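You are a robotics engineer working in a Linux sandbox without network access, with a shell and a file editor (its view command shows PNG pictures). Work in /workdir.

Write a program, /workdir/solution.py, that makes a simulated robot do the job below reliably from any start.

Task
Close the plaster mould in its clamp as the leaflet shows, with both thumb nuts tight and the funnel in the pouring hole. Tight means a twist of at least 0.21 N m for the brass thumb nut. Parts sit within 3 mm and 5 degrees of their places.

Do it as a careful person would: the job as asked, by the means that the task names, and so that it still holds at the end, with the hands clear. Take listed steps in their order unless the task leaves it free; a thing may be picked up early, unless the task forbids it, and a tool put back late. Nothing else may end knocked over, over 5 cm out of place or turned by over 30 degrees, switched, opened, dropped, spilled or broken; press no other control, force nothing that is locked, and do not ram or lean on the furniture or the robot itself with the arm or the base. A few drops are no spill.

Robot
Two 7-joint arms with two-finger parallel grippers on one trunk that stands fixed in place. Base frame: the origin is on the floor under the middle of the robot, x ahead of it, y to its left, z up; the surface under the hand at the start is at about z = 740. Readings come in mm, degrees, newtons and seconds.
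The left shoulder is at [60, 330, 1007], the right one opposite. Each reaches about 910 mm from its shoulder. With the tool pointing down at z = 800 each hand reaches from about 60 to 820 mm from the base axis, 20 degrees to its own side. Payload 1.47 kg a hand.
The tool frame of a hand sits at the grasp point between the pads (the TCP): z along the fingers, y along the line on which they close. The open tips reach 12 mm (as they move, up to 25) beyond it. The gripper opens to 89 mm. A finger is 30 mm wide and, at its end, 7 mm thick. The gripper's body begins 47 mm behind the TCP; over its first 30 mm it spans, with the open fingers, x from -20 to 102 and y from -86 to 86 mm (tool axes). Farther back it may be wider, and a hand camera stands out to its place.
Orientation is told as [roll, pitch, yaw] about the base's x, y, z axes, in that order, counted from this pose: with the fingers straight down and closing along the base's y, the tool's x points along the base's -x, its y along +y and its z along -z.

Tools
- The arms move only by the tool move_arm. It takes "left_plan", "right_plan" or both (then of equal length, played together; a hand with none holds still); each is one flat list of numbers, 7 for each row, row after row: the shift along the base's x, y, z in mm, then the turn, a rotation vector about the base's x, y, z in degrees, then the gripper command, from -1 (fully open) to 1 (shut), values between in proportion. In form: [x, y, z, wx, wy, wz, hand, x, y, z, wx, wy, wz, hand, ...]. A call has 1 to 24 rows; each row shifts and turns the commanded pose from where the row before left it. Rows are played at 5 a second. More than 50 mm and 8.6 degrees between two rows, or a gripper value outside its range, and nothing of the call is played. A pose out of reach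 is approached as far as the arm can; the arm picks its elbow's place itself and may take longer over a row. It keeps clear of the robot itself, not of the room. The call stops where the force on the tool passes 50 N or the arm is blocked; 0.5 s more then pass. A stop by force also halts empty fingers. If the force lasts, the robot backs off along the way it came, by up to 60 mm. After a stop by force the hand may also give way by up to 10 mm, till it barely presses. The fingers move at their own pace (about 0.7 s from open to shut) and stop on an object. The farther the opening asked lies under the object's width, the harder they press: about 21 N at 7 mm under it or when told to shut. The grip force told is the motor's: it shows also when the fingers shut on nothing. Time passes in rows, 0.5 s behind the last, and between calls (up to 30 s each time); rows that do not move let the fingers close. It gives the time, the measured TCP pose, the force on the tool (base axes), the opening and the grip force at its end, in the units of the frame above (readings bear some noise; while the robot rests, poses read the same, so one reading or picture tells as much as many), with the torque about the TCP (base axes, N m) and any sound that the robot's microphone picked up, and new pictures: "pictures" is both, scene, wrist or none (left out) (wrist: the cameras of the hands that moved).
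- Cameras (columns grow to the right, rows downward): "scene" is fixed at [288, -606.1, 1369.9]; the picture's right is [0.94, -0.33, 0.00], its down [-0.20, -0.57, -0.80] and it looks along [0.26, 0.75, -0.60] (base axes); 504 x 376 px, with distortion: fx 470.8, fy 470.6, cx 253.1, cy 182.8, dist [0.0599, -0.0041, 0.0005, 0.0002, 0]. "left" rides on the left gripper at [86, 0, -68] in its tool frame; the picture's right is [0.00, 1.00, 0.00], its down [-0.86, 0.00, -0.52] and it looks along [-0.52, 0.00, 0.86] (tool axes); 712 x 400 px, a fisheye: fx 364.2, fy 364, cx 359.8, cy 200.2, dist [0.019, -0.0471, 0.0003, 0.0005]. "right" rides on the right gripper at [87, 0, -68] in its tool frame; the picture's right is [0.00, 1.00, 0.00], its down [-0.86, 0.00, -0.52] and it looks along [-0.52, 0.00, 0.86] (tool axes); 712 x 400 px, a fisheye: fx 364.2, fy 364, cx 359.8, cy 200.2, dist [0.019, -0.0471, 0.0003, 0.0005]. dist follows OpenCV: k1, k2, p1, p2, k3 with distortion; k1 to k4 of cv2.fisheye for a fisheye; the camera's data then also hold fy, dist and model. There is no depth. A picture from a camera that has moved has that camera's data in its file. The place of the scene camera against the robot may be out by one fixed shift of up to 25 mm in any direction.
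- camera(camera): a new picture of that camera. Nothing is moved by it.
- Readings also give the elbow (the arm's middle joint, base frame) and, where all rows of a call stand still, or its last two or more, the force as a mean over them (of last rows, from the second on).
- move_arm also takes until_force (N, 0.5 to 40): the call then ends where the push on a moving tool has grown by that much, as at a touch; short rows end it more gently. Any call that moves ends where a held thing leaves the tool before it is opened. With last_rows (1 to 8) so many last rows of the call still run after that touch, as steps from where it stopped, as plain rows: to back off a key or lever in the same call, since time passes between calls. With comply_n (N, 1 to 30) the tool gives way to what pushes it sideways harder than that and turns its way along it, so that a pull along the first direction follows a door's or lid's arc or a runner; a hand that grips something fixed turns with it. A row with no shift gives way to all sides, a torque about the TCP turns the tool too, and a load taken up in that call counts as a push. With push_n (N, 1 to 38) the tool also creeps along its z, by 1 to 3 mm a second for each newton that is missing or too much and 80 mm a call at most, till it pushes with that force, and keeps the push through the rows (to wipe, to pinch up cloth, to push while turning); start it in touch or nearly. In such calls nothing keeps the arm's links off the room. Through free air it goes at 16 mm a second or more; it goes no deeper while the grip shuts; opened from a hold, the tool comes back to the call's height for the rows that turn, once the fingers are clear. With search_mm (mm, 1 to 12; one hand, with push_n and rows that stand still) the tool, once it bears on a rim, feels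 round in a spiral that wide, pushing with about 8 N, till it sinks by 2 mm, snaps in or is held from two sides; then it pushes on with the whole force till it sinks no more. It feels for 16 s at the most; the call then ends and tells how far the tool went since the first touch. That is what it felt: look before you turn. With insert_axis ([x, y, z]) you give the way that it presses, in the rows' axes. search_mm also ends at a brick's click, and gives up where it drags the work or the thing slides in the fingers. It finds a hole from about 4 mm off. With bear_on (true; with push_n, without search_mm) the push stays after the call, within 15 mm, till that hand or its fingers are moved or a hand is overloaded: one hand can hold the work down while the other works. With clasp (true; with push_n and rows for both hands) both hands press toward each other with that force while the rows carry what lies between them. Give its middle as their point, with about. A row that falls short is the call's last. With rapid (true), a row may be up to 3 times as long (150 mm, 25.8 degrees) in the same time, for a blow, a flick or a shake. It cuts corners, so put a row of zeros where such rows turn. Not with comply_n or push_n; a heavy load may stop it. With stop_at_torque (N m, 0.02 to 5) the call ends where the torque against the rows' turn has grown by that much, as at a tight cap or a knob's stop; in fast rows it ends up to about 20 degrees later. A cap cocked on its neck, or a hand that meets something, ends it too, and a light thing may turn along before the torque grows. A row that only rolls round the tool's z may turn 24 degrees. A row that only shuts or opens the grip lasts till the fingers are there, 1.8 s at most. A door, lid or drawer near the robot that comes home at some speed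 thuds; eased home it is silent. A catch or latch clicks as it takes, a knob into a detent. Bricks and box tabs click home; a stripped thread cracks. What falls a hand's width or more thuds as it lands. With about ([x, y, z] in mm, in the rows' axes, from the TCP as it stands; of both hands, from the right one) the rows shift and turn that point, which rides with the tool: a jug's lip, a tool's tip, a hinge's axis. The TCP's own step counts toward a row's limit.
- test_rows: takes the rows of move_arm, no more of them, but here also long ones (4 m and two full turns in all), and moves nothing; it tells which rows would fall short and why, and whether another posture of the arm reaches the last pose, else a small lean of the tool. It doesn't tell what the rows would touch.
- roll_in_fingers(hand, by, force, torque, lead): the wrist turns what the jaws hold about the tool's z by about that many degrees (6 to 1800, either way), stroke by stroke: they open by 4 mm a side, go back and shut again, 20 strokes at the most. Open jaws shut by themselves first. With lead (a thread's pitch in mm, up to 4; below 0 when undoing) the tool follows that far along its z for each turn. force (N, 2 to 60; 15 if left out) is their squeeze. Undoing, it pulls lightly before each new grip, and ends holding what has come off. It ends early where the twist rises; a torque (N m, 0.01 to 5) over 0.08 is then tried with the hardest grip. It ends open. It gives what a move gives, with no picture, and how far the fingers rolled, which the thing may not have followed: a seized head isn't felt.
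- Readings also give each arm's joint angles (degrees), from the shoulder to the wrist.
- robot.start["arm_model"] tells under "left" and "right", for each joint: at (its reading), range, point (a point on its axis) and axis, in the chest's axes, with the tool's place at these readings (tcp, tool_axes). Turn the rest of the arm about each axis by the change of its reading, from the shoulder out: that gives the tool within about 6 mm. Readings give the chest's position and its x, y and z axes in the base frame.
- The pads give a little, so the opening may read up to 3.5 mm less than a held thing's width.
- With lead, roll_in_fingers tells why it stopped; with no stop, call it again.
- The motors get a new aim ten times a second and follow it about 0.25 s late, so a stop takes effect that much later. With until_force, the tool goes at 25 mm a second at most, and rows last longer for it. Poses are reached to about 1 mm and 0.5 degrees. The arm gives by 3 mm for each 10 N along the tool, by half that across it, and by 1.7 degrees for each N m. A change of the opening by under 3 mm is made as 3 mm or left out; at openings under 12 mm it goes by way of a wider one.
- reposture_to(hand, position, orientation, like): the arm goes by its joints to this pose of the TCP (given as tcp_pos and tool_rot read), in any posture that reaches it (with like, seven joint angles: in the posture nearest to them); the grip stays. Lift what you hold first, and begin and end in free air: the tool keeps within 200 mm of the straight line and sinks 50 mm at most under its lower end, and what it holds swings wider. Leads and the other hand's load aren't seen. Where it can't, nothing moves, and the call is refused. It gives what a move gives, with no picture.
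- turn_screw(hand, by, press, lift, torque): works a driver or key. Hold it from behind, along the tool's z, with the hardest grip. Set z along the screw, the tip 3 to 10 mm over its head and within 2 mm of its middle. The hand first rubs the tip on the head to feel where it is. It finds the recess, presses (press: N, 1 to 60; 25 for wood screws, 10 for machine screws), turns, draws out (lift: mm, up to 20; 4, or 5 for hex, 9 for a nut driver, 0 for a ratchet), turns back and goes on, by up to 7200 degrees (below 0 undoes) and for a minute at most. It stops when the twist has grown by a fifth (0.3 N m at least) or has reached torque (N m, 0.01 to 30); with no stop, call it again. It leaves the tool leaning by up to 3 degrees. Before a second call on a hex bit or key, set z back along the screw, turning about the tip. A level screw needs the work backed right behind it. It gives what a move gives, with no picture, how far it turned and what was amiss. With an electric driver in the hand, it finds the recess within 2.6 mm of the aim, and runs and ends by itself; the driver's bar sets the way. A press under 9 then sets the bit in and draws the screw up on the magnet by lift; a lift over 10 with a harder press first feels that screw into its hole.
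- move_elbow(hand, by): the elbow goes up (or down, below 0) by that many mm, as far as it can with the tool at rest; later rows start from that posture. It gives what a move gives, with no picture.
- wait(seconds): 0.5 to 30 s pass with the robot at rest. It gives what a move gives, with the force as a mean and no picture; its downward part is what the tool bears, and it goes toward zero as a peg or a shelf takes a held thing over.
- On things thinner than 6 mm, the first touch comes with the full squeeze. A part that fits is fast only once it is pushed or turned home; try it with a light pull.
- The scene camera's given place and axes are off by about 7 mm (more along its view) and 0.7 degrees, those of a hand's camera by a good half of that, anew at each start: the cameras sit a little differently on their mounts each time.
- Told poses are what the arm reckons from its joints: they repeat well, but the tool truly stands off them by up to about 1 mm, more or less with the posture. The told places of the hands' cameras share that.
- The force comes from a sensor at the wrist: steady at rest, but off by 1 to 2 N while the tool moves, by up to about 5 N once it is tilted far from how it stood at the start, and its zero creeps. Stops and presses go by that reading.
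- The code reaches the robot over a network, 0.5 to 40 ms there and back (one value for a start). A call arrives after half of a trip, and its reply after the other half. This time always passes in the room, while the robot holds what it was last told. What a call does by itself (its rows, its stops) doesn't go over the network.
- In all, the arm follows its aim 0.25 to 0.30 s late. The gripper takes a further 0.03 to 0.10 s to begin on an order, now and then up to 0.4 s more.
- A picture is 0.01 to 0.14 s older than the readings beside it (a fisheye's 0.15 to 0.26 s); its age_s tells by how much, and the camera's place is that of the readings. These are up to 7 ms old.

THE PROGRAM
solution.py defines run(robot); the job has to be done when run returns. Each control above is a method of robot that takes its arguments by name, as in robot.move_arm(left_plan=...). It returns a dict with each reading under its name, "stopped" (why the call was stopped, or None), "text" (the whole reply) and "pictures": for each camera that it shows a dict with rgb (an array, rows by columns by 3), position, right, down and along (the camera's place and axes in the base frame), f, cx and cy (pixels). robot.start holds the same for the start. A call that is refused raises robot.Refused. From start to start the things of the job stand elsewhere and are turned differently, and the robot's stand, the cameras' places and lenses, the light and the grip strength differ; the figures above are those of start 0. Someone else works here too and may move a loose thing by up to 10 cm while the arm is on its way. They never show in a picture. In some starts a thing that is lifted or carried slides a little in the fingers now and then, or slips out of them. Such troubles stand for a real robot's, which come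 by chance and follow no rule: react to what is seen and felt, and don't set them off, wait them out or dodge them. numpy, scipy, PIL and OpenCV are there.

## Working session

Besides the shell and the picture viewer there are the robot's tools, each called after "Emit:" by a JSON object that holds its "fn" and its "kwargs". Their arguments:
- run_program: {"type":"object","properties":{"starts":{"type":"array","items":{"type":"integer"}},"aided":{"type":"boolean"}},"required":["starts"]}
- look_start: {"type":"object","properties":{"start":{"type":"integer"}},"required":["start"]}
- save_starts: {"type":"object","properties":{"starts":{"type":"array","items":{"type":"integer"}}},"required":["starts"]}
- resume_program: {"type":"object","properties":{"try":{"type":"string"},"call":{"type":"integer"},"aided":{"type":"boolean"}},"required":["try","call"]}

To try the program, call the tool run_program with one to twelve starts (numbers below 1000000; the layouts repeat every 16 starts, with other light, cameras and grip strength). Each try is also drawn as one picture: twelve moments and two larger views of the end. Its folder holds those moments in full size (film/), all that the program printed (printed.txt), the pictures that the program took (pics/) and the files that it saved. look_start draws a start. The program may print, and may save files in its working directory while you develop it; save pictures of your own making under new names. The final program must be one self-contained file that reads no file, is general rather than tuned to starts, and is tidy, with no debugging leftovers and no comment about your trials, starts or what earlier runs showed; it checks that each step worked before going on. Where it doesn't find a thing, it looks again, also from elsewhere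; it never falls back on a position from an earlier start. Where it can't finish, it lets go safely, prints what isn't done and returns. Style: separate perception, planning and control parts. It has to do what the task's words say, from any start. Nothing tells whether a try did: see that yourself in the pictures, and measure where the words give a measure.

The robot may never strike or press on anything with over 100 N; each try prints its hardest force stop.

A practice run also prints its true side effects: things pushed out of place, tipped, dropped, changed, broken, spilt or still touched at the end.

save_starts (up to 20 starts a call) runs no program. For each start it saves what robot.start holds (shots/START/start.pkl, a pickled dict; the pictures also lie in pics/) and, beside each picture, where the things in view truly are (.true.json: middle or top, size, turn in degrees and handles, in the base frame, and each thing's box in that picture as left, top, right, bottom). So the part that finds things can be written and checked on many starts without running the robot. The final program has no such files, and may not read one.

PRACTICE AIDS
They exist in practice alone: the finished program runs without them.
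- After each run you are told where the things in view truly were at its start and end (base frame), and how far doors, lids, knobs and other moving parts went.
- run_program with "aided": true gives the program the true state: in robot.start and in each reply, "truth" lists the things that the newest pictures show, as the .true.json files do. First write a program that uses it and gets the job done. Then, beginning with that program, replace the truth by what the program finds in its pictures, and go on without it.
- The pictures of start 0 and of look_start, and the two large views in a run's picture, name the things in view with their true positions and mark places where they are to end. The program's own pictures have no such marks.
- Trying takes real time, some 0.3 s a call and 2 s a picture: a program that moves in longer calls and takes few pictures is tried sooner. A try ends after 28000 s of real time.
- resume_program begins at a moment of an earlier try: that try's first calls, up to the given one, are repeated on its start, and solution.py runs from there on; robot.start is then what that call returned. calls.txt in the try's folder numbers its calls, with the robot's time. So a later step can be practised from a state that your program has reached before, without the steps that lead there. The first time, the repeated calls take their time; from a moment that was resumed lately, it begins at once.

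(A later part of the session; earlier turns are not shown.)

```bash
cd /workdir/dev; cat p2_percep.py
```

```text
# ======================================================================================
# Perception
# ======================================================================================

TABLE = 740.0
MAT_COLOUR = np.float32([0.93, 1.0, 1.07])


def told_pose(picture):
    pose = shift(*picture["position"])
    pose[:3, :3] = Rotation.from_matrix(np.array([picture[axis] for axis in ("right", "down", "along")]).T).as_matrix()
    return pose


class Camera:
    """A hand camera: its lens, its told mount, and the corrections that calibration finds."""

    def __init__(self, picture, tool):
        self.focal = np.array([picture["f"], picture.get("fy", picture["f"])])
        self.centre = np.array([picture["cx"], picture["cy"]])
        self.distortion = np.array(picture["dist"][:4], float)
        self.mount = inverse(tool) @ told_pose(picture)
        self.correction = np.eye(4)
        self.gains = np.ones(3, np.float32)

    def project(self, points):
        """Pixels of points given in the camera's own axes."""
        radius = np.hypot(points[..., 0], points[..., 1]) + 1e-9
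        angle = np.minimum(np.arctan2(radius, points[..., 2]), 1.3)
        bent = angle * np.polyval(np.r_[self.distortion[::-1], 1.0], angle ** 2)
        return points[..., :2] * (bent / radius)[..., None] * self.focal + self.centre

    def balance(self, rgb):
        """Take the colour cast from a picture that shows mostly mat."""
        rows, columns = rgb.shape[:2]
        middle = cv2.blur(np.float32(rgb), (5, 5))[:rows * 6 // 10, columns // 5:-columns // 5].reshape(-1, 3)
        cast = np.median(middle / (middle[:, 1:2] + 1e-3), axis=0)
        self.gains = np.float32(MAT_COLOUR / cast)


class View:
    """One picture of a hand camera."""

    def __init__(self, camera, picture, opening, datum):
        self.camera, self.opening = camera, opening
        self.told = shift(z=datum) @ told_pose(picture)
        self.image = np.float32(picture["rgb"]) * camera.gains

    @property
    def tool(self):
        return self.told @ inverse(self.camera.mount)

    @property
    def pose(self):
        return self.told @ self.camera.correction

    @property
    def eye(self):
        return self.pose[:3, 3]

    def project(self, points):
        return self.camera.project(apply(inverse(self.pose), points))

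    def contains(self, pixels, margin=4):
        rows, columns = self.image.shape[:2]
        inside = np.all((pixels >= margin) & (pixels < (columns - margin, rows - margin)), axis=-1)
        return inside & (np.linalg.norm((pixels - self.camera.centre) / self.camera.focal, axis=-1) < 0.97)

    def sample(self, pixels, image=None, mode=cv2.INTER_LINEAR):
        return cv2.remap(self.image if image is None else image, np.float32(pixels), None, mode)

    def hides(self, points, others=()):
        """Which points lie behind the fingers or behind the given things."""
        boxes = [(self.tool, low, high) for low, high in finger_boxes(self.opening + 1.5)]
        boxes += [(thing.pose, solid.min(axis=0) - 0.7, solid.max(axis=0) + 0.7)
                  for thing in others for solid in thing.shape.solids]
        hidden = np.zeros(len(points), bool)
        for pose, low, high in boxes:
            eye = apply(inverse(pose), self.eye)
            rays = apply(inverse(pose), points) - eye + 1e-9
            first, second = (np.array(low) - eye) / rays, (np.array(high) - eye) / rays
            enter, leave = np.minimum(first, second).max(axis=1), np.maximum(first, second).min(axis=1)
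            hidden |= (enter < leave) & (enter < 0.985) & (leave > 0)
        return hidden

    def cover(self, solids, margin):
        """Mask of the pixels that convex solids take up, grown by a margin in pixels."""
        mask = np.zeros(self.image.shape[:2], np.uint8)
        for solid in solids:
            loop = outline(solid, self.eye)
            fine = np.linspace(loop, np.roll(loop, -1, axis=0), 6, endpoint=False, axis=1).reshape(-1, 3)
            cv2.fillPoly(mask, [np.int32(self.project(fine).round())], 1)
        return cv2.dilate(mask, disc(margin)) > 0

    def finger_cover(self):
        return self.cover([apply(self.tool, corners(*box)) for box in finger_boxes(self.opening)], 12)


def disc(radius):
    return cv2.getStructuringElement(cv2.MORPH_ELLIPSE, (2 * int(radius) + 1,) * 2)


# ---- Fitting a part's edges to pictures


@dataclass
class Trace:
    """Edge points of a part, and where one picture shows them."""

    points: np.ndarray
    pixels: np.ndarray
    normals: np.ndarray
    found: np.ndarray

    def misses(self, camera, relative):
        return np.sum((camera.project(apply(relative, self.points)) - self.pixels) * self.normals, axis=1)


def trace_edges(view, shape, relative, reach, others):
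    """Search across each visible edge, `reach` pixels each way; `relative` is the pose in the camera."""
    edges = shape.edges(inverse(relative)[:3, 3])
    points = edges[:, :3]
    pixels, ahead, foot = (view.camera.project(apply(relative, at)) for at in
                           (points, points + 0.1 * edges[:, 3:6], points - edges[:, 9:] * Z))
    along = unit(ahead - pixels)
    normals = np.c_[-along[:, 1], along[:, 0]]
    wall = np.sum((foot - pixels) * normals, axis=1)
    keep = view.contains(pixels) & ~((wall > 0.5) & (wall < 4.0))
    keep &= ~view.hides(apply(view.pose @ relative, points), others)
    if not keep.any():
        return Trace(points[keep], pixels[keep], normals[keep], keep[keep])
    edges, pixels, along, normals = edges[keep], pixels[keep], along[keep], normals[keep]

    steps = np.arange(-reach - 2.5, reach + 2.6, 0.5)
    across = pixels[:, None] + normals[:, None] * steps[:, None]
    colours = sum(view.sample(across + side * along[:, None], mode=cv2.INTER_CUBIC) for side in (-1, 0, 1)) / 3
    fall = -2 * ndimage.gaussian_filter1d(np.einsum("nsc,nc->ns", colours, edges[:, 6:9]), 1.6, axis=1, order=1)
    peaks = (fall[:, 1:-1] >= fall[:, :-2]) & (fall[:, 1:-1] > fall[:, 2:]) & (np.abs(steps[1:-1]) <= reach)
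    merit = np.where(peaks, fall[:, 1:-1] * (1 - 0.4 * (steps[1:-1] / reach) ** 2), 0)
    rows, best = np.arange(len(edges)), merit.argmax(axis=1) + 1
    before, peak, after = (fall[rows, best + k] for k in (-1, 0, 1))
    place = steps[best] + np.clip(0.25 * (before - after) / np.minimum(before - 2 * peak + after, -1e-6), -0.5, 0.5)
    return Trace(edges[:, :3], pixels + normals * place[:, None], normals, merit.max(axis=1) > 4.0)


def solve_edges(shape, views, relative, slack, reaches, others=(), tolerance=1.0):
    """Find the numbers for which `relative(numbers, view)` lays the part's edges on the pictures.

    `slack` is each number's expected size. Returns them, the share of the visible edge
    points that the pictures confirm, and how many these are.
    """
    slack = np.asarray(slack, float)
    free = np.flatnonzero(slack)
    numbers = np.zeros(len(slack))
    for reach in reaches:
        traces = [trace_edges(view, shape, relative(numbers, view), reach, others) for view in views]
        if sum(trace.found.sum() for trace in traces) < 10:
            return numbers, 0.0, 0
        found = np.concatenate([trace.found for trace in traces])

        def misses(at):
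            return np.concatenate([trace.misses(view.camera, relative(at, view)) for trace, view in zip(traces, views)])

        miss = misses(numbers)
        slopes = np.stack([(misses(numbers + 0.01 * np.eye(len(slack))[k]) - miss) / 0.01 for k in free], axis=1)
        step = np.zeros(len(free))
        for spread in np.array([0.6, 0.4, 0.3, 0.2, 0.2]) * reach:
            weights = found / (1 + ((miss + slopes @ step) / spread) ** 2) ** 2
            normal = slopes.T @ (slopes * weights[:, None]) + np.diag(slack[free] ** -2.0)
            step = -np.linalg.solve(normal, slopes.T @ (weights * miss) + numbers[free] / slack[free] ** 2)
        numbers[free] += step
    confirmed = found & (np.abs(misses(numbers)) < tolerance)
    return numbers, confirmed.mean(), int(confirmed.sum())


@dataclass
class Fit:
    pose: np.ndarray
    support: float
    count: int

    def good(self, support=0.6):
        return self.support >= support and self.count >= 15


def fit_pose(shape, pose, views, slack, reaches=(8, 5, 3, 2, 2), others=(), axes=None, tolerance=1.0):
    """Refine a pose; `slack` is in the given axes (the base's by default) about the part's middle."""
    frame = placed(np.eye(4) if axes is None else axes, apply(pose, shape.height / 2 * Z))
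    local = inverse(frame) @ pose
    sights = {view: inverse(view.pose) @ frame for view in views}
    numbers, support, count = solve_edges(shape, views, lambda at, view: sights[view] @ nudge(at) @ local,
                                          slack, reaches, others, tolerance)
    return Fit(frame @ nudge(numbers) @ local, support, count)


def fit_resting(thing, views, height_slack=0.0, **options):
    """Refine the place of a thing that rests on something level."""
    spins = not thing.shape.turned or abs(thing.pose[2, 2]) < 0.99
    return fit_pose(thing.shape, thing.pose, views, (10, 10, height_slack, 0, 0, 10 * spins), **options)


def least_support(shape):
    """The share of a part's edges that has to be confirmed; a pin mirrors the dark mat and shows few."""
    return 0.4 if shape is PIN else 0.6


def fit_held(load, view, others=()):
    """Find a held part's pose in the tool; it may have slid down between the fingers."""
    shape, axes = load.shape.held(view.opening), level_frame(view.tool)
    drift = 0.2 if shape.turned else 2.0
    best = None
    for drop in (0, 4, 8):
        fit = fit_pose(shape, shift(z=-drop) @ view.tool @ load.pose, [view], (drift, 0.1, 2, 0.1, drift, 0.3),
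                       others=others, axes=axes, tolerance=1.5)
        if best is None or fit.support > best.support + 0.1:
            best = fit
    return Fit(inverse(view.tool) @ best.pose, best.support, best.count)


def calibrate(camera, views, base):
    """Correct a camera's mount from pictures of the base, whose height has to be known."""
    starts = {view: inverse(view.pose) @ base.pose for view in views}
    numbers, support, count = solve_edges(
        BASE, views, lambda at, view: inverse(nudge(at[:6])) @ starts[view] @ nudge(at[6:]),
        (8, 8, 8, 1, 1, 1, 10, 10, 0, 0.02, 0.02, 5), (24, 16, 10, 6, 4, 2, 2), tolerance=1.5)
    fit = Fit(base.pose @ nudge(numbers[6:]), support, count)
    if fit.good():
        camera.correction = camera.correction @ nudge(numbers[:6])
    return fit


def centre_on_fingers(view):
    """Shift a camera's correction so that the shut fingertips, seen against the plate, lie on the tool's axis."""
    across, back = np.meshgrid(np.arange(-12, 12.01, 0.05), np.arange(2, 7))
    points = np.dstack([np.full(across.shape, FINGER_HALF_WIDTH), across, tip_reach(0) - back])
    profile = view.sample(view.project(apply(view.tool, points)), mode=cv2.INTER_CUBIC).mean(axis=(0, 2))
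    slope = ndimage.gaussian_filter1d(profile, 5, order=1)
    error = (across[0, slope.argmin()] + across[0, slope.argmax()]) / 2
    if abs(error) < 1.5:
        view.camera.correction = inverse(view.told) @ shift(*-error * view.tool[:3, 1]) @ view.pose


# ---- Finding things on the table

CELL = 1.5
AREA_LOW, AREA_HIGH = np.array([240.0, -480.0]), np.array([930.0, 480.0])
GRID = np.stack(np.meshgrid(*(np.arange(low, high, CELL) for low, high in zip(AREA_LOW, AREA_HIGH)),
                            indexing="ij"), axis=-1)


def cells_of(points):
    """Fractional (row, column) on the table's grid."""
    return (points[..., :2] - AREA_LOW) / CELL


def paint(grid, cells, value):
    """Fill the convex hull of the given (row, column) points."""
    hull = cv2.convexHull(np.int32(cells[:, ::-1] * 16))
    cv2.fillConvexPoly(grid, hull, value, shift=4)
    return grid


def colour_evidence(image):
    """For each colour class, how much each pixel looks like it: from -1 to 1."""
    red, green, blue = cv2.split(cv2.GaussianBlur(image, (0, 0), 0.8))
    total = red + green + blue + 30
    warmth, blueness = (green - blue) / total, (blue - red) / total
    grey = cv2.morphologyEx(green, cv2.MORPH_OPEN, disc(2))
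    mat = np.percentile(grey[:len(grey) * 6 // 10], 40)
    evidence = {"warm": (warmth - 0.04) / 0.025,
                "yellow": (warmth - 0.11) / 0.04,
                "blue": (blueness - 0.13) / 0.05,
                "pink": (red - green - 2 * np.maximum(green - blue, 0) - 8) / 9}
    coloured = np.clip(np.max(list(evidence.values()), axis=0), -1, 1)
    evidence["light"] = 2 * np.log2((grey + 1) / (mat + 1)) - 1.1 - (coloured + 1)
    evidence["any"] = np.maximum(coloured, np.minimum(evidence["light"], (0.03 - blueness) / 0.015))
    return {name: np.float32(np.clip(value, -1, 1)) for name, value in evidence.items()}


class Survey:
    """Pictures of the table from several places, laid out on a level plane just above it."""

    level = TABLE + 9

    def __init__(self, views):
        self.views = views
        self.layers, self.sees = [], []
        plane = np.dstack([GRID, np.full(GRID.shape[:2], self.level)])
        for view in views:
            pixels = view.project(plane)
            sees = view.contains(pixels) & (view.sample(pixels, np.float32(view.finger_cover())) == 0)
            sees &= np.linalg.norm(plane - view.eye, axis=-1) < 2.0 * (view.eye[2] - self.level)
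            self.sees.append(sees)
            self.layers.append({name: view.sample(pixels, value) * sees
                                for name, value in colour_evidence(view.image).items()})
        self.coverage = np.float32(np.sum(self.sees, axis=0))

    def shadow(self, solid, view):
        """Where a solid's vertices fall on the plane, as one view sees them."""
        rays = solid - view.eye
        return cells_of(view.eye + rays * ((self.level - view.eye[2]) / rays[:, 2:]))

    def mean(self, colour):
        return sum(layer[colour] for layer in self.layers) / np.maximum(self.coverage, 1)

    def explain(self, thing):
        """Leave the pixels that show this thing out of further searches."""
        for view, layer in zip(self.views, self.layers):
            mask = np.zeros(GRID.shape[:2], np.uint8)
            for solid in thing.solids():
                paint(mask, self.shadow(solid, view), 1)
            mask = cv2.dilate(mask, disc(2)) > 0
            for evidence in layer.values():
                evidence[mask] = np.minimum(evidence[mask], 0)

    def watchers(self, point):
        """The views that show a point best. They are those of one hand, as the two disagree by a few mm."""
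        row, column = np.clip(cells_of(point).astype(int), 0, np.array(GRID.shape[:2]) - 1)
        seeing = sorted((k for k, sees in enumerate(self.sees) if sees[row, column]),
                        key=lambda k: np.linalg.norm(self.views[k].eye - point))
        same = [k for k in seeing if self.views[k].camera is self.views[seeing[0]].camera]
        return same[:4] if len(same) > 1 else seeing[:4]

    def match(self, shape, pose, span, colour=None):
        """Slide a pose by up to `span` cells to where the part's shadows best match its colour."""
        middle = apply(pose, shape.height / 2 * Z)
        centre = cells_of(middle).round().astype(int)
        half = int((np.hypot(shape.length, shape.width) / 2 + shape.height + 8) / CELL)
        solids = Thing(shape, pose).solids()[:None if shape.turned else 1]
        watchers = self.watchers(middle)
        score = np.zeros((2 * span + 1,) * 2, np.float32)
        for k in watchers:
            inside = np.zeros((2 * half + 1,) * 2, np.uint8)
            for solid in solids:
                paint(inside, self.shadow(solid, self.views[k]) - centre + half, 1)
            around = cv2.dilate(inside, disc(4)) - cv2.dilate(inside, disc(1))
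            kernel = np.float32(inside / max(inside.sum(), 1) - around / max(around.sum(), 1))
            window = cv2.getRectSubPix(self.layers[k][colour or shape.colour], (2 * (half + span) + 1,) * 2,
                                       (float(centre[1]), float(centre[0])))
            score += cv2.matchTemplate(window, kernel, cv2.TM_CCORR)
        best = np.array(np.unravel_index(score.argmax(), score.shape))
        return score.max() / max(2 * len(watchers), 1), shift(*(best - span) * CELL) @ pose

    def seeds(self, shape):
        """Middles of the tiles that hold enough of the part's colour, and the span to search."""
        span = 14 if shape.turned else 28
        coloured = np.float32(self.mean(shape.colour) > 0.3)
        size = max(3, int(0.5 * shape.width / CELL))
        solid = cv2.blur(coloured, (size, size)) > 0.6
        tiles = np.unique(np.argwhere(solid) // (2 * span), axis=0)
        return AREA_LOW + (2 * tiles + 1) * span * CELL, span

    def candidates(self, shape, rest):
        """Likely poses of a part in one way of resting, the best first."""
        upright = shape.turned and abs(rest[2, 2]) > 0.99
        yaws = [0] if upright else np.arange(0, 360 if shape is FUNNEL else 180, 15 if shape.turned else 10)
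        rest = shift(*-apply(rest, shape.height / 2 * Z)[:2]) @ rest
        seeds, span = self.seeds(shape)
        found = []
        for seed in seeds:
            score, pose = max((self.match(shape, shift(*seed, TABLE) @ turn(Z, yaw) @ rest, span)
                               for yaw in yaws), key=lambda item: item[0])
            if score > 0.3:
                found.append((score, pose))
        return sorted(found, key=lambda item: -item[0])

    def nearest(self, point):
        return [self.views[k] for k in self.watchers(point)]

    def confirm(self, shape, pose, others):
        """Fit a candidate's edges in the nearest views and rate it from 0 to 1."""
        thing = Thing(shape, pose)
        reaches = (4, 3, 2) if shape.turned else (14, 10, 6, 4, 3)
        fit = fit_resting(thing, self.nearest(thing.middle()), reaches=reaches, others=others, tolerance=1.8)
        return np.sqrt(fit.support * max(self.match(shape, fit.pose, 0)[0], 0)), fit.pose

    def find(self, shape, others=(), least=0.52):
        """The best instance of a part among the pixels not yet explained, or None."""
        best, thing = least, None
        for tilt in shape.tilts:
            for _, pose in self.candidates(shape, lying(shape, tilt))[:4]:
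                rating, pose = self.confirm(shape, pose, others)
                if rating > best:
                    best, thing = rating, Thing(shape, pose)
            if best > 0.9:
                break
        return thing

    def clutter(self):
        """Heights above the table of whatever is left unexplained; unseen ground counts as taken."""
        votes = sum(np.float32(layer["any"] > 0) for layer in self.layers)
        taken = cv2.morphologyEx(np.uint8((votes >= 0.75 * self.coverage) & (votes > 0)), cv2.MORPH_OPEN, disc(2))
        labels, count = ndimage.label(ndimage.binary_fill_holes(taken))
        light = self.mean("light") > 0
        heights = np.float32(self.coverage == 0) * 20
        for label in range(1, count + 1):
            patch = labels == label
            inward = cv2.distanceTransform(np.uint8(patch | (self.coverage == 0)), cv2.DIST_L2, 3) * CELL
            leaning_card = patch.sum() * CELL ** 2 > 8000 and light[patch].mean() > 0.5
            heights[patch] = np.minimum(1.6 * inward[patch] + (12 if leaning_card else 70), 280 if leaning_card else 150)
        return heights


def refind(thing, view, others):
    """Search for a thing around its last place, and fit it there."""
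    survey = Survey([view])
    for other in others:
        survey.explain(other)
    _, pose = survey.match(thing.shape, thing.pose, 10)
    height_slack = 0.0 if thing.shape.turned else 1.5
    return fit_resting(Thing(thing.shape, pose), [view], height_slack, others=others, tolerance=1.5)


class Scene:
    """What is known of the table: the base, the parts fitted to it, loose parts and clutter."""

    def __init__(self):
        self.base = None
        self.fitted = {}
        self.loose = []
        self.clutter = np.zeros(GRID.shape[:2], np.float32)
        self.mishaps = []

    def riders(self, without=None):
        return [Thing(slot.shape, self.base.pose @ pose) for slot, pose in self.fitted.items() if slot is not without]

    def things(self, without=None):
        """Everything known, but for one thing or the part in one slot."""
        return [thing for thing in (self.base, *self.riders(without), *self.loose) if thing not in (None, without)]

    def vacancies(self, slots=None):
        return [slot for slot in slots or itertools.chain(*STEPS) if slot not in self.fitted]

    def stock(self, shape):
        return [thing for thing in self.loose if thing.shape is shape]

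    def seat(self, slot):
        """Where a part has to go, given how its guide really lies."""
        for other, pose in self.fitted.items():
            if other.shape is slot.guide:
                return self.base.pose @ pose @ inverse(other.pose) @ slot.pose
        return self.base.pose @ slot.pose

    def height(self, slot):
        """How far a fitted part stands over its seat."""
        return max(self.fitted[slot][2, 3] - slot.z, 0.0) if slot in self.fitted else 0.0

    def refit(self, views, guide=None, held=()):
        """Refine the poses of the base and of one fitted part; returns whether the base was seen."""
        fit = fit_resting(self.base, views, 1.5, others=[*self.things(self.base), *held], tolerance=1.5)
        if not fit.good():
            return False
        self.base.pose = fit.pose
        for slot, rider in zip(self.fitted, self.riders()):
            if slot.shape is guide:
                others = [self.base, *self.riders(slot), *held]
                fit = fit_resting(rider, views, others=others, reaches=(5, 3, 2, 2), tolerance=1.5)
                if fit.good(0.7):
                    self.fitted[slot] = inverse(self.base.pose) @ fit.pose
        return True

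    def review(self, slot, views):
        """Note, from close views, whether a part sits in its slot."""
        if not self.refit(views, held=[Thing(slot.shape, self.seat(slot))]):
            return False
        shape, seat = slot.shape, self.base.pose @ slot.pose
        fits = [fit_pose(shape, shift(z=height) @ seat, views, (2, 2, 3, 3, 3, 0 if shape.turned else 3),
                         others=self.things(slot), tolerance=1.5) for height in {0.0, slot.start / 2, slot.start}]
        fit = max(fits, key=lambda fit: fit.support)
        error = apply(inverse(seat) @ fit.pose, shape.height / 2 * Z) - shape.height / 2 * Z
        level = angle_between(fit.pose[:3, 2], Z) < (4.5 if shape.turned else 1.8)
        if not (fit.good() and level and np.hypot(*error[:2]) < 2.5 and -3.0 < error[2] < slot.start + 2.0):
            self.fitted.pop(slot, None)
            return False
        self.fitted[slot] = shift(*error[:2], error[2] if slot.start else 0.0) @ slot.pose
        return True

    def relocate(self, survey):
        """Find the base in a survey, also if it was moved; returns whether it was seen."""
        last = self.base.pose
        if self.refit(survey.nearest(self.base.middle())):
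            return True
        matches = [survey.match(BASE, last @ turn(Z, yaw), 80, "any") for yaw in range(-45, 46, 5)]
        rough = max(matches, key=lambda item: item[0])[1]
        self.base.pose = survey.confirm(BASE, survey.match(BASE, rough, 10, "any")[1], ())[1]
        if self.refit(survey.nearest(self.base.middle())):
            return True
        self.base.pose = last
        return False

    def update(self, survey):
        """Find everything anew in a survey; returns whether the base was seen."""
        self.loose = []
        if not self.relocate(survey):
            return False
        for thing in self.things():
            survey.explain(thing)
        wanted = [slot.shape for slot in self.vacancies()] + [HOLDER]
        for shape in sorted(wanted, key=lambda shape: (shape.turned, shape is HOLDER, -shape.width)):
            thing = survey.find(shape, self.things())
            if thing:
                self.loose.append(thing)
                survey.explain(thing)
        self.clutter = survey.clutter()
        return True
```

```bash
cd /workdir/dev; cat p3_plan.py
```

```text
# ======================================================================================
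# Planning
# ======================================================================================

REACH, WRIST_LENGTH = 724.0, 247.0


class Chain:
    """The kinematics of one arm, solved for postures with the elbow up."""

    def __init__(self, start, side):
        model = start["arm_model"][side]
        chest = shift(*start["chest position"])
        chest[:3, :3] = np.array(start["chest axes"]).T
        self.home, self.limits = np.array(model["at"]), np.array(model["range"])
        self.points = apply(chest, model["point"])
        self.axes = unit(np.array(model["axis"]) @ chest[:3, :3].T)
        tool = shift(*model["tcp"])
        tool[:3, :3] = Rotation.from_matrix(np.array(model["tool_axes"]).T).as_matrix()
        self.tool = chest @ tool
        self.shoulder = self.points[0]
        self.outward = np.sign(self.shoulder[1])

    def forward(self, joints):
        """The tool's pose, and a point and the axis of each joint."""
        spins = Rotation.from_rotvec(self.axes * (joints - self.home)[:, None], degrees=True).as_matrix()
        pose, points, axes = np.eye(4), np.empty((7, 3)), np.empty((7, 3))
        for k, (spin, point) in enumerate(zip(spins, self.points)):
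            points[k], axes[k] = pose[:3, :3] @ point + pose[:3, 3], pose[:3, :3] @ self.axes[k]
            pose[:3, :3] = pose[:3, :3] @ spin
            pose[:3, 3] = points[k] - pose[:3, :3] @ point
        return pose @ self.tool, points, axes

    def spans(self, tool, margin=0.0):
        return np.linalg.norm(apply(tool, -WRIST_LENGTH * Z) - self.shoulder) < REACH - margin

    def solve(self, goal):
        """Joint angles for a tool pose, or None where it is not comfortably within reach."""
        if not self.spans(goal):
            return None
        wrist = apply(goal, -WRIST_LENGTH * Z) - self.shoulder
        joints = np.array([-self.outward * np.degrees(np.arctan2(wrist[1], wrist[0])), 30, 0, 85, 0, 65, 0])
        pose, _, axes = self.forward(joints)
        twist = Rotation.from_matrix(goal[:3, :3] @ pose[:3, :3].T).as_quat(canonical=True)
        joints[6] = np.degrees(2 * np.arctan2(twist[:3] @ axes[6], twist[3]))
        for _ in range(25):
            pose, points, axes = self.forward(joints)
            error = np.r_[offset(pose, goal), -joints[2]] * (1, 1, 1, 3.5, 3.5, 3.5, 3.5)
            if np.abs(error).max() < 0.2:
                joints[6] = (joints[6] + 180) % 360 - 180
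                inside = np.all((joints > self.limits[:, 0] + 7) & (joints < self.limits[:, 1] - 7))
                free = points[4, 2] > TABLE + 110 and np.hypot(*points[4, :2]) > 300
                return joints if inside and free and joints[3] > 25 and joints[5] > 12 else None
            slopes = np.vstack([np.radians(np.cross(axes, pose[:3, 3] - points).T), 3.5 * axes.T, 3.5 * np.eye(7)[2]])
            step = np.linalg.solve(slopes.T @ slopes + 0.005 * np.eye(7), slopes.T @ error)
            joints = joints + step * min(1.0, 25 / np.abs(step).max())
        return None

    def overhead(self, pose):
        """A pose at travel height over the given one, drawn toward the shoulder if its reach is short."""
        high = raised(pose, gripper_skin(30.0), TRAVEL_HEIGHT)
        inward = unit((self.shoulder - pose[:3, 3]) * (1, 1, 0))
        for back in range(0, 61, 2) if high[2, 3] > pose[2, 3] else ():
            if self.spans(shift(*back * inward) @ high, 1.0):
                return shift(*back * inward) @ high
        return high

    @staticmethod
    def strain(joints):
        """A cost for postures near the wrist's end stops or with the arm nearly straight."""
        roll, elbow = abs(joints[6]), joints[3]
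        return np.sum(np.square([max(roll - 140, 0) / 15, roll / 400, max(55 - elbow, 0) / 15, joints[4] / 100]))

    def swing(self, joints, goal_joints):
        """The tool's poses while all joints turn evenly."""
        return [self.forward(between)[0] for between in np.linspace(joints, goal_joints, 16)]

    def sweep(self, start, joints, goal, goal_joints):
        """Poses on the straight line to the goal, turned as the joints would turn the tool."""
        count = int(max(np.linalg.norm(goal[:3, 3] - start[:3, 3]) / 15, np.abs(goal_joints - joints).max() / 5)) + 1
        first, last = (offset(self.forward(q)[0], pose)[3:] for q, pose in ((joints, start), (goal_joints, goal)))
        poses = []
        for share in np.arange(1, count + 1) / count:
            pose = turn(first + share * (last - first)) @ self.forward(joints + share * (goal_joints - joints))[0]
            poses.append(placed(pose, start[:3, 3] + share * (goal[:3, 3] - start[:3, 3])))
        return poses


def box_skin(low, high, spacing):
    axes = [np.linspace(a, b, int(np.ceil((b - a) / spacing)) + 1) for a, b in zip(low, high)]
    points = np.stack(np.meshgrid(*axes), axis=-1).reshape(-1, 3)
    return points[np.any(np.isclose(points, low) | np.isclose(points, high), axis=1)]


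@functools.lru_cache
def gripper_skin(*openings):
    """Points on the gripper's surface, with the fingers at each of the given openings."""
    skins = [box_skin(low, high, 4.0 if high[2] > 0 else 7.0) for width in openings for low, high in finger_boxes(width)]
    return np.vstack(skins + [box_skin(low, high, 8.0 if high[2] > -60 else 18.0) for low, high in BODY_BOXES])


def part_skin(shape):
    vertices = np.vstack(shape.solids)
    return vertices if shape.turned else box_skin(vertices.min(axis=0), vertices.max(axis=0), 6.0)


class Terrain:
    """How high the things on the table stand, for keeping clear of them."""

    MARGINS = (1, 2, 3, 5, 8)
    COSTS = (np.inf, 20.0, 6.0, 1.5, 0.4, 0.0)

    def __init__(self, clutter, things):
        self.heights = clutter.copy()
        for solid in (solid for thing in things for solid in thing.solids()):
            top = paint(np.zeros_like(clutter), cells_of(solid), float(solid[:, 2].max() - TABLE))
            np.maximum(self.heights, top, out=self.heights)
        self.grown = [cv2.dilate(self.heights, disc(margin)) for margin in self.MARGINS]

    def headroom(self, points, level=-1):
        """The least height of the points above the things within a margin around them."""
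        rows, columns = np.clip(cells_of(points).round().astype(int), 0, np.array(self.heights.shape) - 1).T
        return (points[:, 2] - TABLE - self.grown[level][rows, columns]).min()

    def crowding(self, points):
        """A cost for how close the points come to things beside them; infinite if they touch."""
        level = 0
        while level < len(self.MARGINS) and self.headroom(points, level) > 0.9:
            level += 1
        return self.COSTS[level]

    def skirt(self, tool, skin):
        """The tool's pose, drawn up and back until the given points on it pass over everything."""
        for _ in range(25):
            if self.headroom(apply(tool, skin)) > 5:
                break
            tool = shift(x=-8, z=5) @ tool
        return tool

    def free_spots(self, radius):
        room = cv2.distanceTransform(np.uint8(self.heights == 0), cv2.DIST_L2, 5) * CELL
        return GRID[::16, ::16][room[::16, ::16] > radius]


# ---- Choosing how to take a part and where to put it

CARRY_HEIGHT = TABLE + STUD_TOP + 12
TRAVEL_HEIGHT = TABLE + 135
HOVER = 45.0
FINGER_ROOM = 11.0

# For each part: the height on its axis at which it is pinched, and how much lower the fingertips go.
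PINCHES = {BLUE: (12, 8.5), PINK: (12, 8), BAR: (6, 4), PIN: (22, 8), NUT: (10, 6.5), FUNNEL: (35, 9)}


@dataclass
class Goal:
    """A pose for a part: in a slot, or else on the table."""

    pose: np.ndarray
    slot: object
    cost: float


@dataclass
class Move:
    """One pick and place. `pose` is the thing's, and `grip` is the tool in that frame once the fingers are shut."""

    side: str
    thing: Thing
    pose: np.ndarray
    pick: np.ndarray
    grip: np.ndarray
    goal: Goal
    cost: float


def equivalents(shape, pose):
    """Poses that look the same as the given one and keep the part's y axis level."""
    tilted = abs(pose[2, 2]) < 0.99
    poses = [pose @ turn(Z, spin) for spin in range(0, 360, 15 if shape.turned and not tilted else 180)]
    if shape is PIN and tilted:
        poses += [other @ shift(z=PIN.height) @ turn(Y, 180) for other in poses]
    return poses


def aligned(shape, seat, pose):
    """The seat, turned about its own axis as near to the given pose as the part's symmetry allows."""
    local = inverse(seat) @ pose
    spin = np.degrees(np.arctan2(local[1, 0] - local[0, 1], local[0, 0] + local[1, 1]))
    return seat @ turn(Z, spin if shape.turned else 180 * round(spin / 180))


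def pinch_pose(shape, pose, pitch, slide, roll):
    """The tool's pose for a grip across the part's y axis, and the tool in the part's frame once it is shut."""
    height, depth = PINCHES[shape]
    pinch = apply(pose, (slide, 0, height))
    depth = min(depth, pinch[2] - min(apply(pose, solid)[:, 2].min() for solid in shape.solids) - 1.6)
    if slide and shape is BLUE:
        depth -= 3.0
    frame = level_frame(placed(pose, pinch))
    tool = turn(Y, pitch) @ TOOL_DOWN
    side = 1 if pitch > 0 else -1
    corner = apply(tool, (-side * FINGER_HALF_WIDTH, 0, tip_reach(shape.width)))
    slope = np.tan(np.radians(max(abs(pitch), 0.01)))
    chord = min(depth / slope, 2 * FINGER_HALF_WIDTH / np.hypot(1, slope)) - depth * slope
    lift = (shape.width / 2 + FINGER_ROOM) * np.sin(np.radians(abs(roll)))
    tool = placed(tool, np.array([side * chord / 2, 0, lift - depth]) - corner)
    return frame @ turn(X, roll) @ tool, inverse(pose) @ frame @ tool


def raised(tool, skin, height):
    """The tool's pose lifted until the given points on it are at least at that height."""
    return shift(z=max(0.0, height - apply(tool, skin)[:, 2].min())) @ tool


class Planner:
    """Finds the arm, the grip and the goal for moving one thing."""

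    STAGING_COST = 14.0
    MISHAP_COST = 2.0  # for a pose like one in which something went wrong
    MOST_TILT = 60.0
    PITCHES = (0, 10, -10, 20, -20, 30, -30, 45, -45, 56, -56)

    def __init__(self, chains, scene, thing, slot=None):
        self.chains, self.thing, self.shape = chains, thing, thing.shape
        self.terrain = Terrain(scene.clutter, scene.things(slot or thing))
        self.mishaps = np.array(scene.mishaps).reshape(-1, 4, 4)
        self.skin = gripper_skin(self.shape.width, self.shape.width + FINGER_ROOM)

    def pose_cost(self, side, tool, rise):
        """The cost of coming straight down to a tool pose from `rise` mm above it."""
        chain = self.chains[side]
        outward = chain.outward * tool[1, 3]
        if outward < -170 or not chain.spans(tool):
            return np.inf
        cost = self.terrain.crowding(apply(tool, self.skin))
        for pose in (shift(z=rise) @ tool, tool):
            joints = chain.solve(pose) if cost < np.inf else None
            if joints is None:
                return np.inf
        gaps = np.abs(self.mishaps - tool)
        repeats = np.sum((gaps[:, :2, 3].max(axis=1) < 12) & (gaps[:, :3, :3].max(axis=(1, 2)) < 0.45))
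        return cost + chain.strain(joints) + max(0.0, -outward) / 100 + self.MISHAP_COST * repeats

    def grips(self, pose):
        """Ways to take the thing, each with its least cost, the cheapest first."""
        slides, rolls = ((0,), (0,)) if self.shape.turned else ((0, 18, -18), (0, 4, -4))
        options = [(abs(pitch) / 7 + abs(slide) / 5 + abs(roll), same,
                    *pinch_pose(self.shape, same, pitch, slide, roll))
                   for same in equivalents(self.shape, pose)
                   for pitch, slide, roll in itertools.product(self.PITCHES, slides, rolls)]
        return sorted(options, key=lambda option: option[0])

    def variants(self, goals):
        return [Goal(same, goal.slot, goal.cost) for goal in goals for same in equivalents(self.shape, goal.pose)]

    def best_goal(self, side, grip, goals, bound=np.inf):
        """The cheapest goal for a part held in a certain way, with its full cost."""
        best = Goal(None, None, bound)
        tools = np.array([goal.pose for goal in goals]).reshape(-1, 4, 4) @ grip
        tilts = np.degrees(np.arccos(np.clip(-tools[:, 2, 2], -1, 1)))
        leasts = np.array([goal.cost for goal in goals]) + tilts / 7
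        for k in np.argsort(leasts, kind="stable"):
            goal = goals[k]
            if leasts[k] < best.cost and tilts[k] < (1 if goal.slot and self.shape is NUT else self.MOST_TILT):
                cost = leasts[k] + self.pose_cost(side, tools[k], max(CARRY_HEIGHT - goal.pose[2, 3], 20))
                best = Goal(goal.pose, goal.slot, cost) if cost < best.cost else best
        return best

    def best_move(self, pose, goals, bound):
        """The cheapest move from a pose to one of the goals, or None if all cost more than the bound."""
        best, places, goals = None, {}, self.variants(goals)
        floor = min((goal.cost for goal in goals), default=np.inf)
        for least, same, pick, grip in self.grips(pose):
            for side in self.chains:
                key = side, tuple(grip.round(2).ravel() + 0.0)
                if least + (places[key].cost if key in places else floor) >= bound:
                    continue
                cost = least + self.pose_cost(side, pick, CARRY_HEIGHT - TABLE)
                if cost + floor < bound and key not in places:
                    places[key] = self.best_goal(side, grip, goals, bound)
                if key in places and cost + places[key].cost < bound and places[key].pose is not None:
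                    bound = cost + places[key].cost
                    best = Move(side, self.thing, same, pick, grip, places[key], bound)
        return best

    def stages(self, tilt, yaws):
        """Goals on free parts of the table that both arms reach."""
        spots = self.terrain.free_spots(self.shape.length / 2 + 32)
        spots = spots[spots[:, 0] > 350]
        farthest = np.max([np.linalg.norm(spots - chain.shoulder[:2], axis=1) for chain in self.chains.values()], axis=0)
        costs = np.abs(farthest - 610) / 40 + np.abs(spots[:, 1]) / 100
        chosen = []
        for k in np.argsort(costs):
            if len(chosen) < 6 and all(np.linalg.norm(spots[k] - spots[other]) > 70 for other in chosen):
                chosen.append(k)
        rest = lying(self.shape, tilt)
        return [Goal(shift(*spots[k], TABLE) @ turn(Z, yaw) @ rest, None, self.STAGING_COST + costs[k])
                for k in chosen for yaw in yaws]

    def next_move(self, seats, bound):
        """A move straight to one of the seats, or else one that brings the thing nearer to that."""
        pose = self.thing.pose
        upright = self.stages(0, (0,) if self.shape.turned else (0, 45, 90, 135))
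        move = self.best_move(pose, seats + upright, bound)
        if move or pose[2, 2] > 0.99 or not self.shape.turned:
            return move
        goals = []
        for goal in self.stages(self.shape.tilts[1], range(0, 180 if self.shape is PIN else 360, 30)):
            onward = self.best_move(goal.pose, upright, min([goal.cost for goal in goals] + [60]) + 3)
            goals += [Goal(goal.pose, None, onward.cost)] if onward else []
        return self.best_move(pose, goals, bound) or self.best_move(pose, self.stages(180, (0,)), bound)


def plan_step(chains, scene, slots):
    """The best next move toward filling one of the slots, or None."""
    seats = [Goal(scene.seat(slot), slot, 0.0) for slot in slots]
    best = None
    for thing in scene.stock(slots[0].shape):
        best = Planner(chains, scene, thing).next_move(seats, best.cost if best else 100.0) or best
    return best


def plan_set_down(chains, scene, side, load, pose):
    """A goal on the table for a held part that now has the given pose, or None."""
    planner = Planner(chains, scene, Thing(load.shape, pose))
    tilt = min(load.shape.tilts, key=lambda tilt: abs(tilt - angle_between(pose[:3, 2], Z)))
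    goals = planner.variants(planner.stages(tilt, range(0, 360, 30)))
    return planner.best_goal(side, inverse(load.pose), goals).pose


def plan_visit(chains, scene, slot):
    """The arm that best reaches the part in a slot, and its upright grip in the slot's frame; or None."""
    seat = scene.base.pose @ slot.pose
    planner = Planner(chains, scene, Thing(slot.shape, seat), slot)
    tools = [pinch_pose(slot.shape, same, 0, 0, 0)[0] for same in equivalents(slot.shape, seat)]
    cost, side, tool = min(((planner.pose_cost(side, tool, HOVER + slot.start), side, tool)
                            for side in chains for tool in tools), key=lambda option: option[0])
    return (side, inverse(seat) @ tool) if cost < np.inf else None
```

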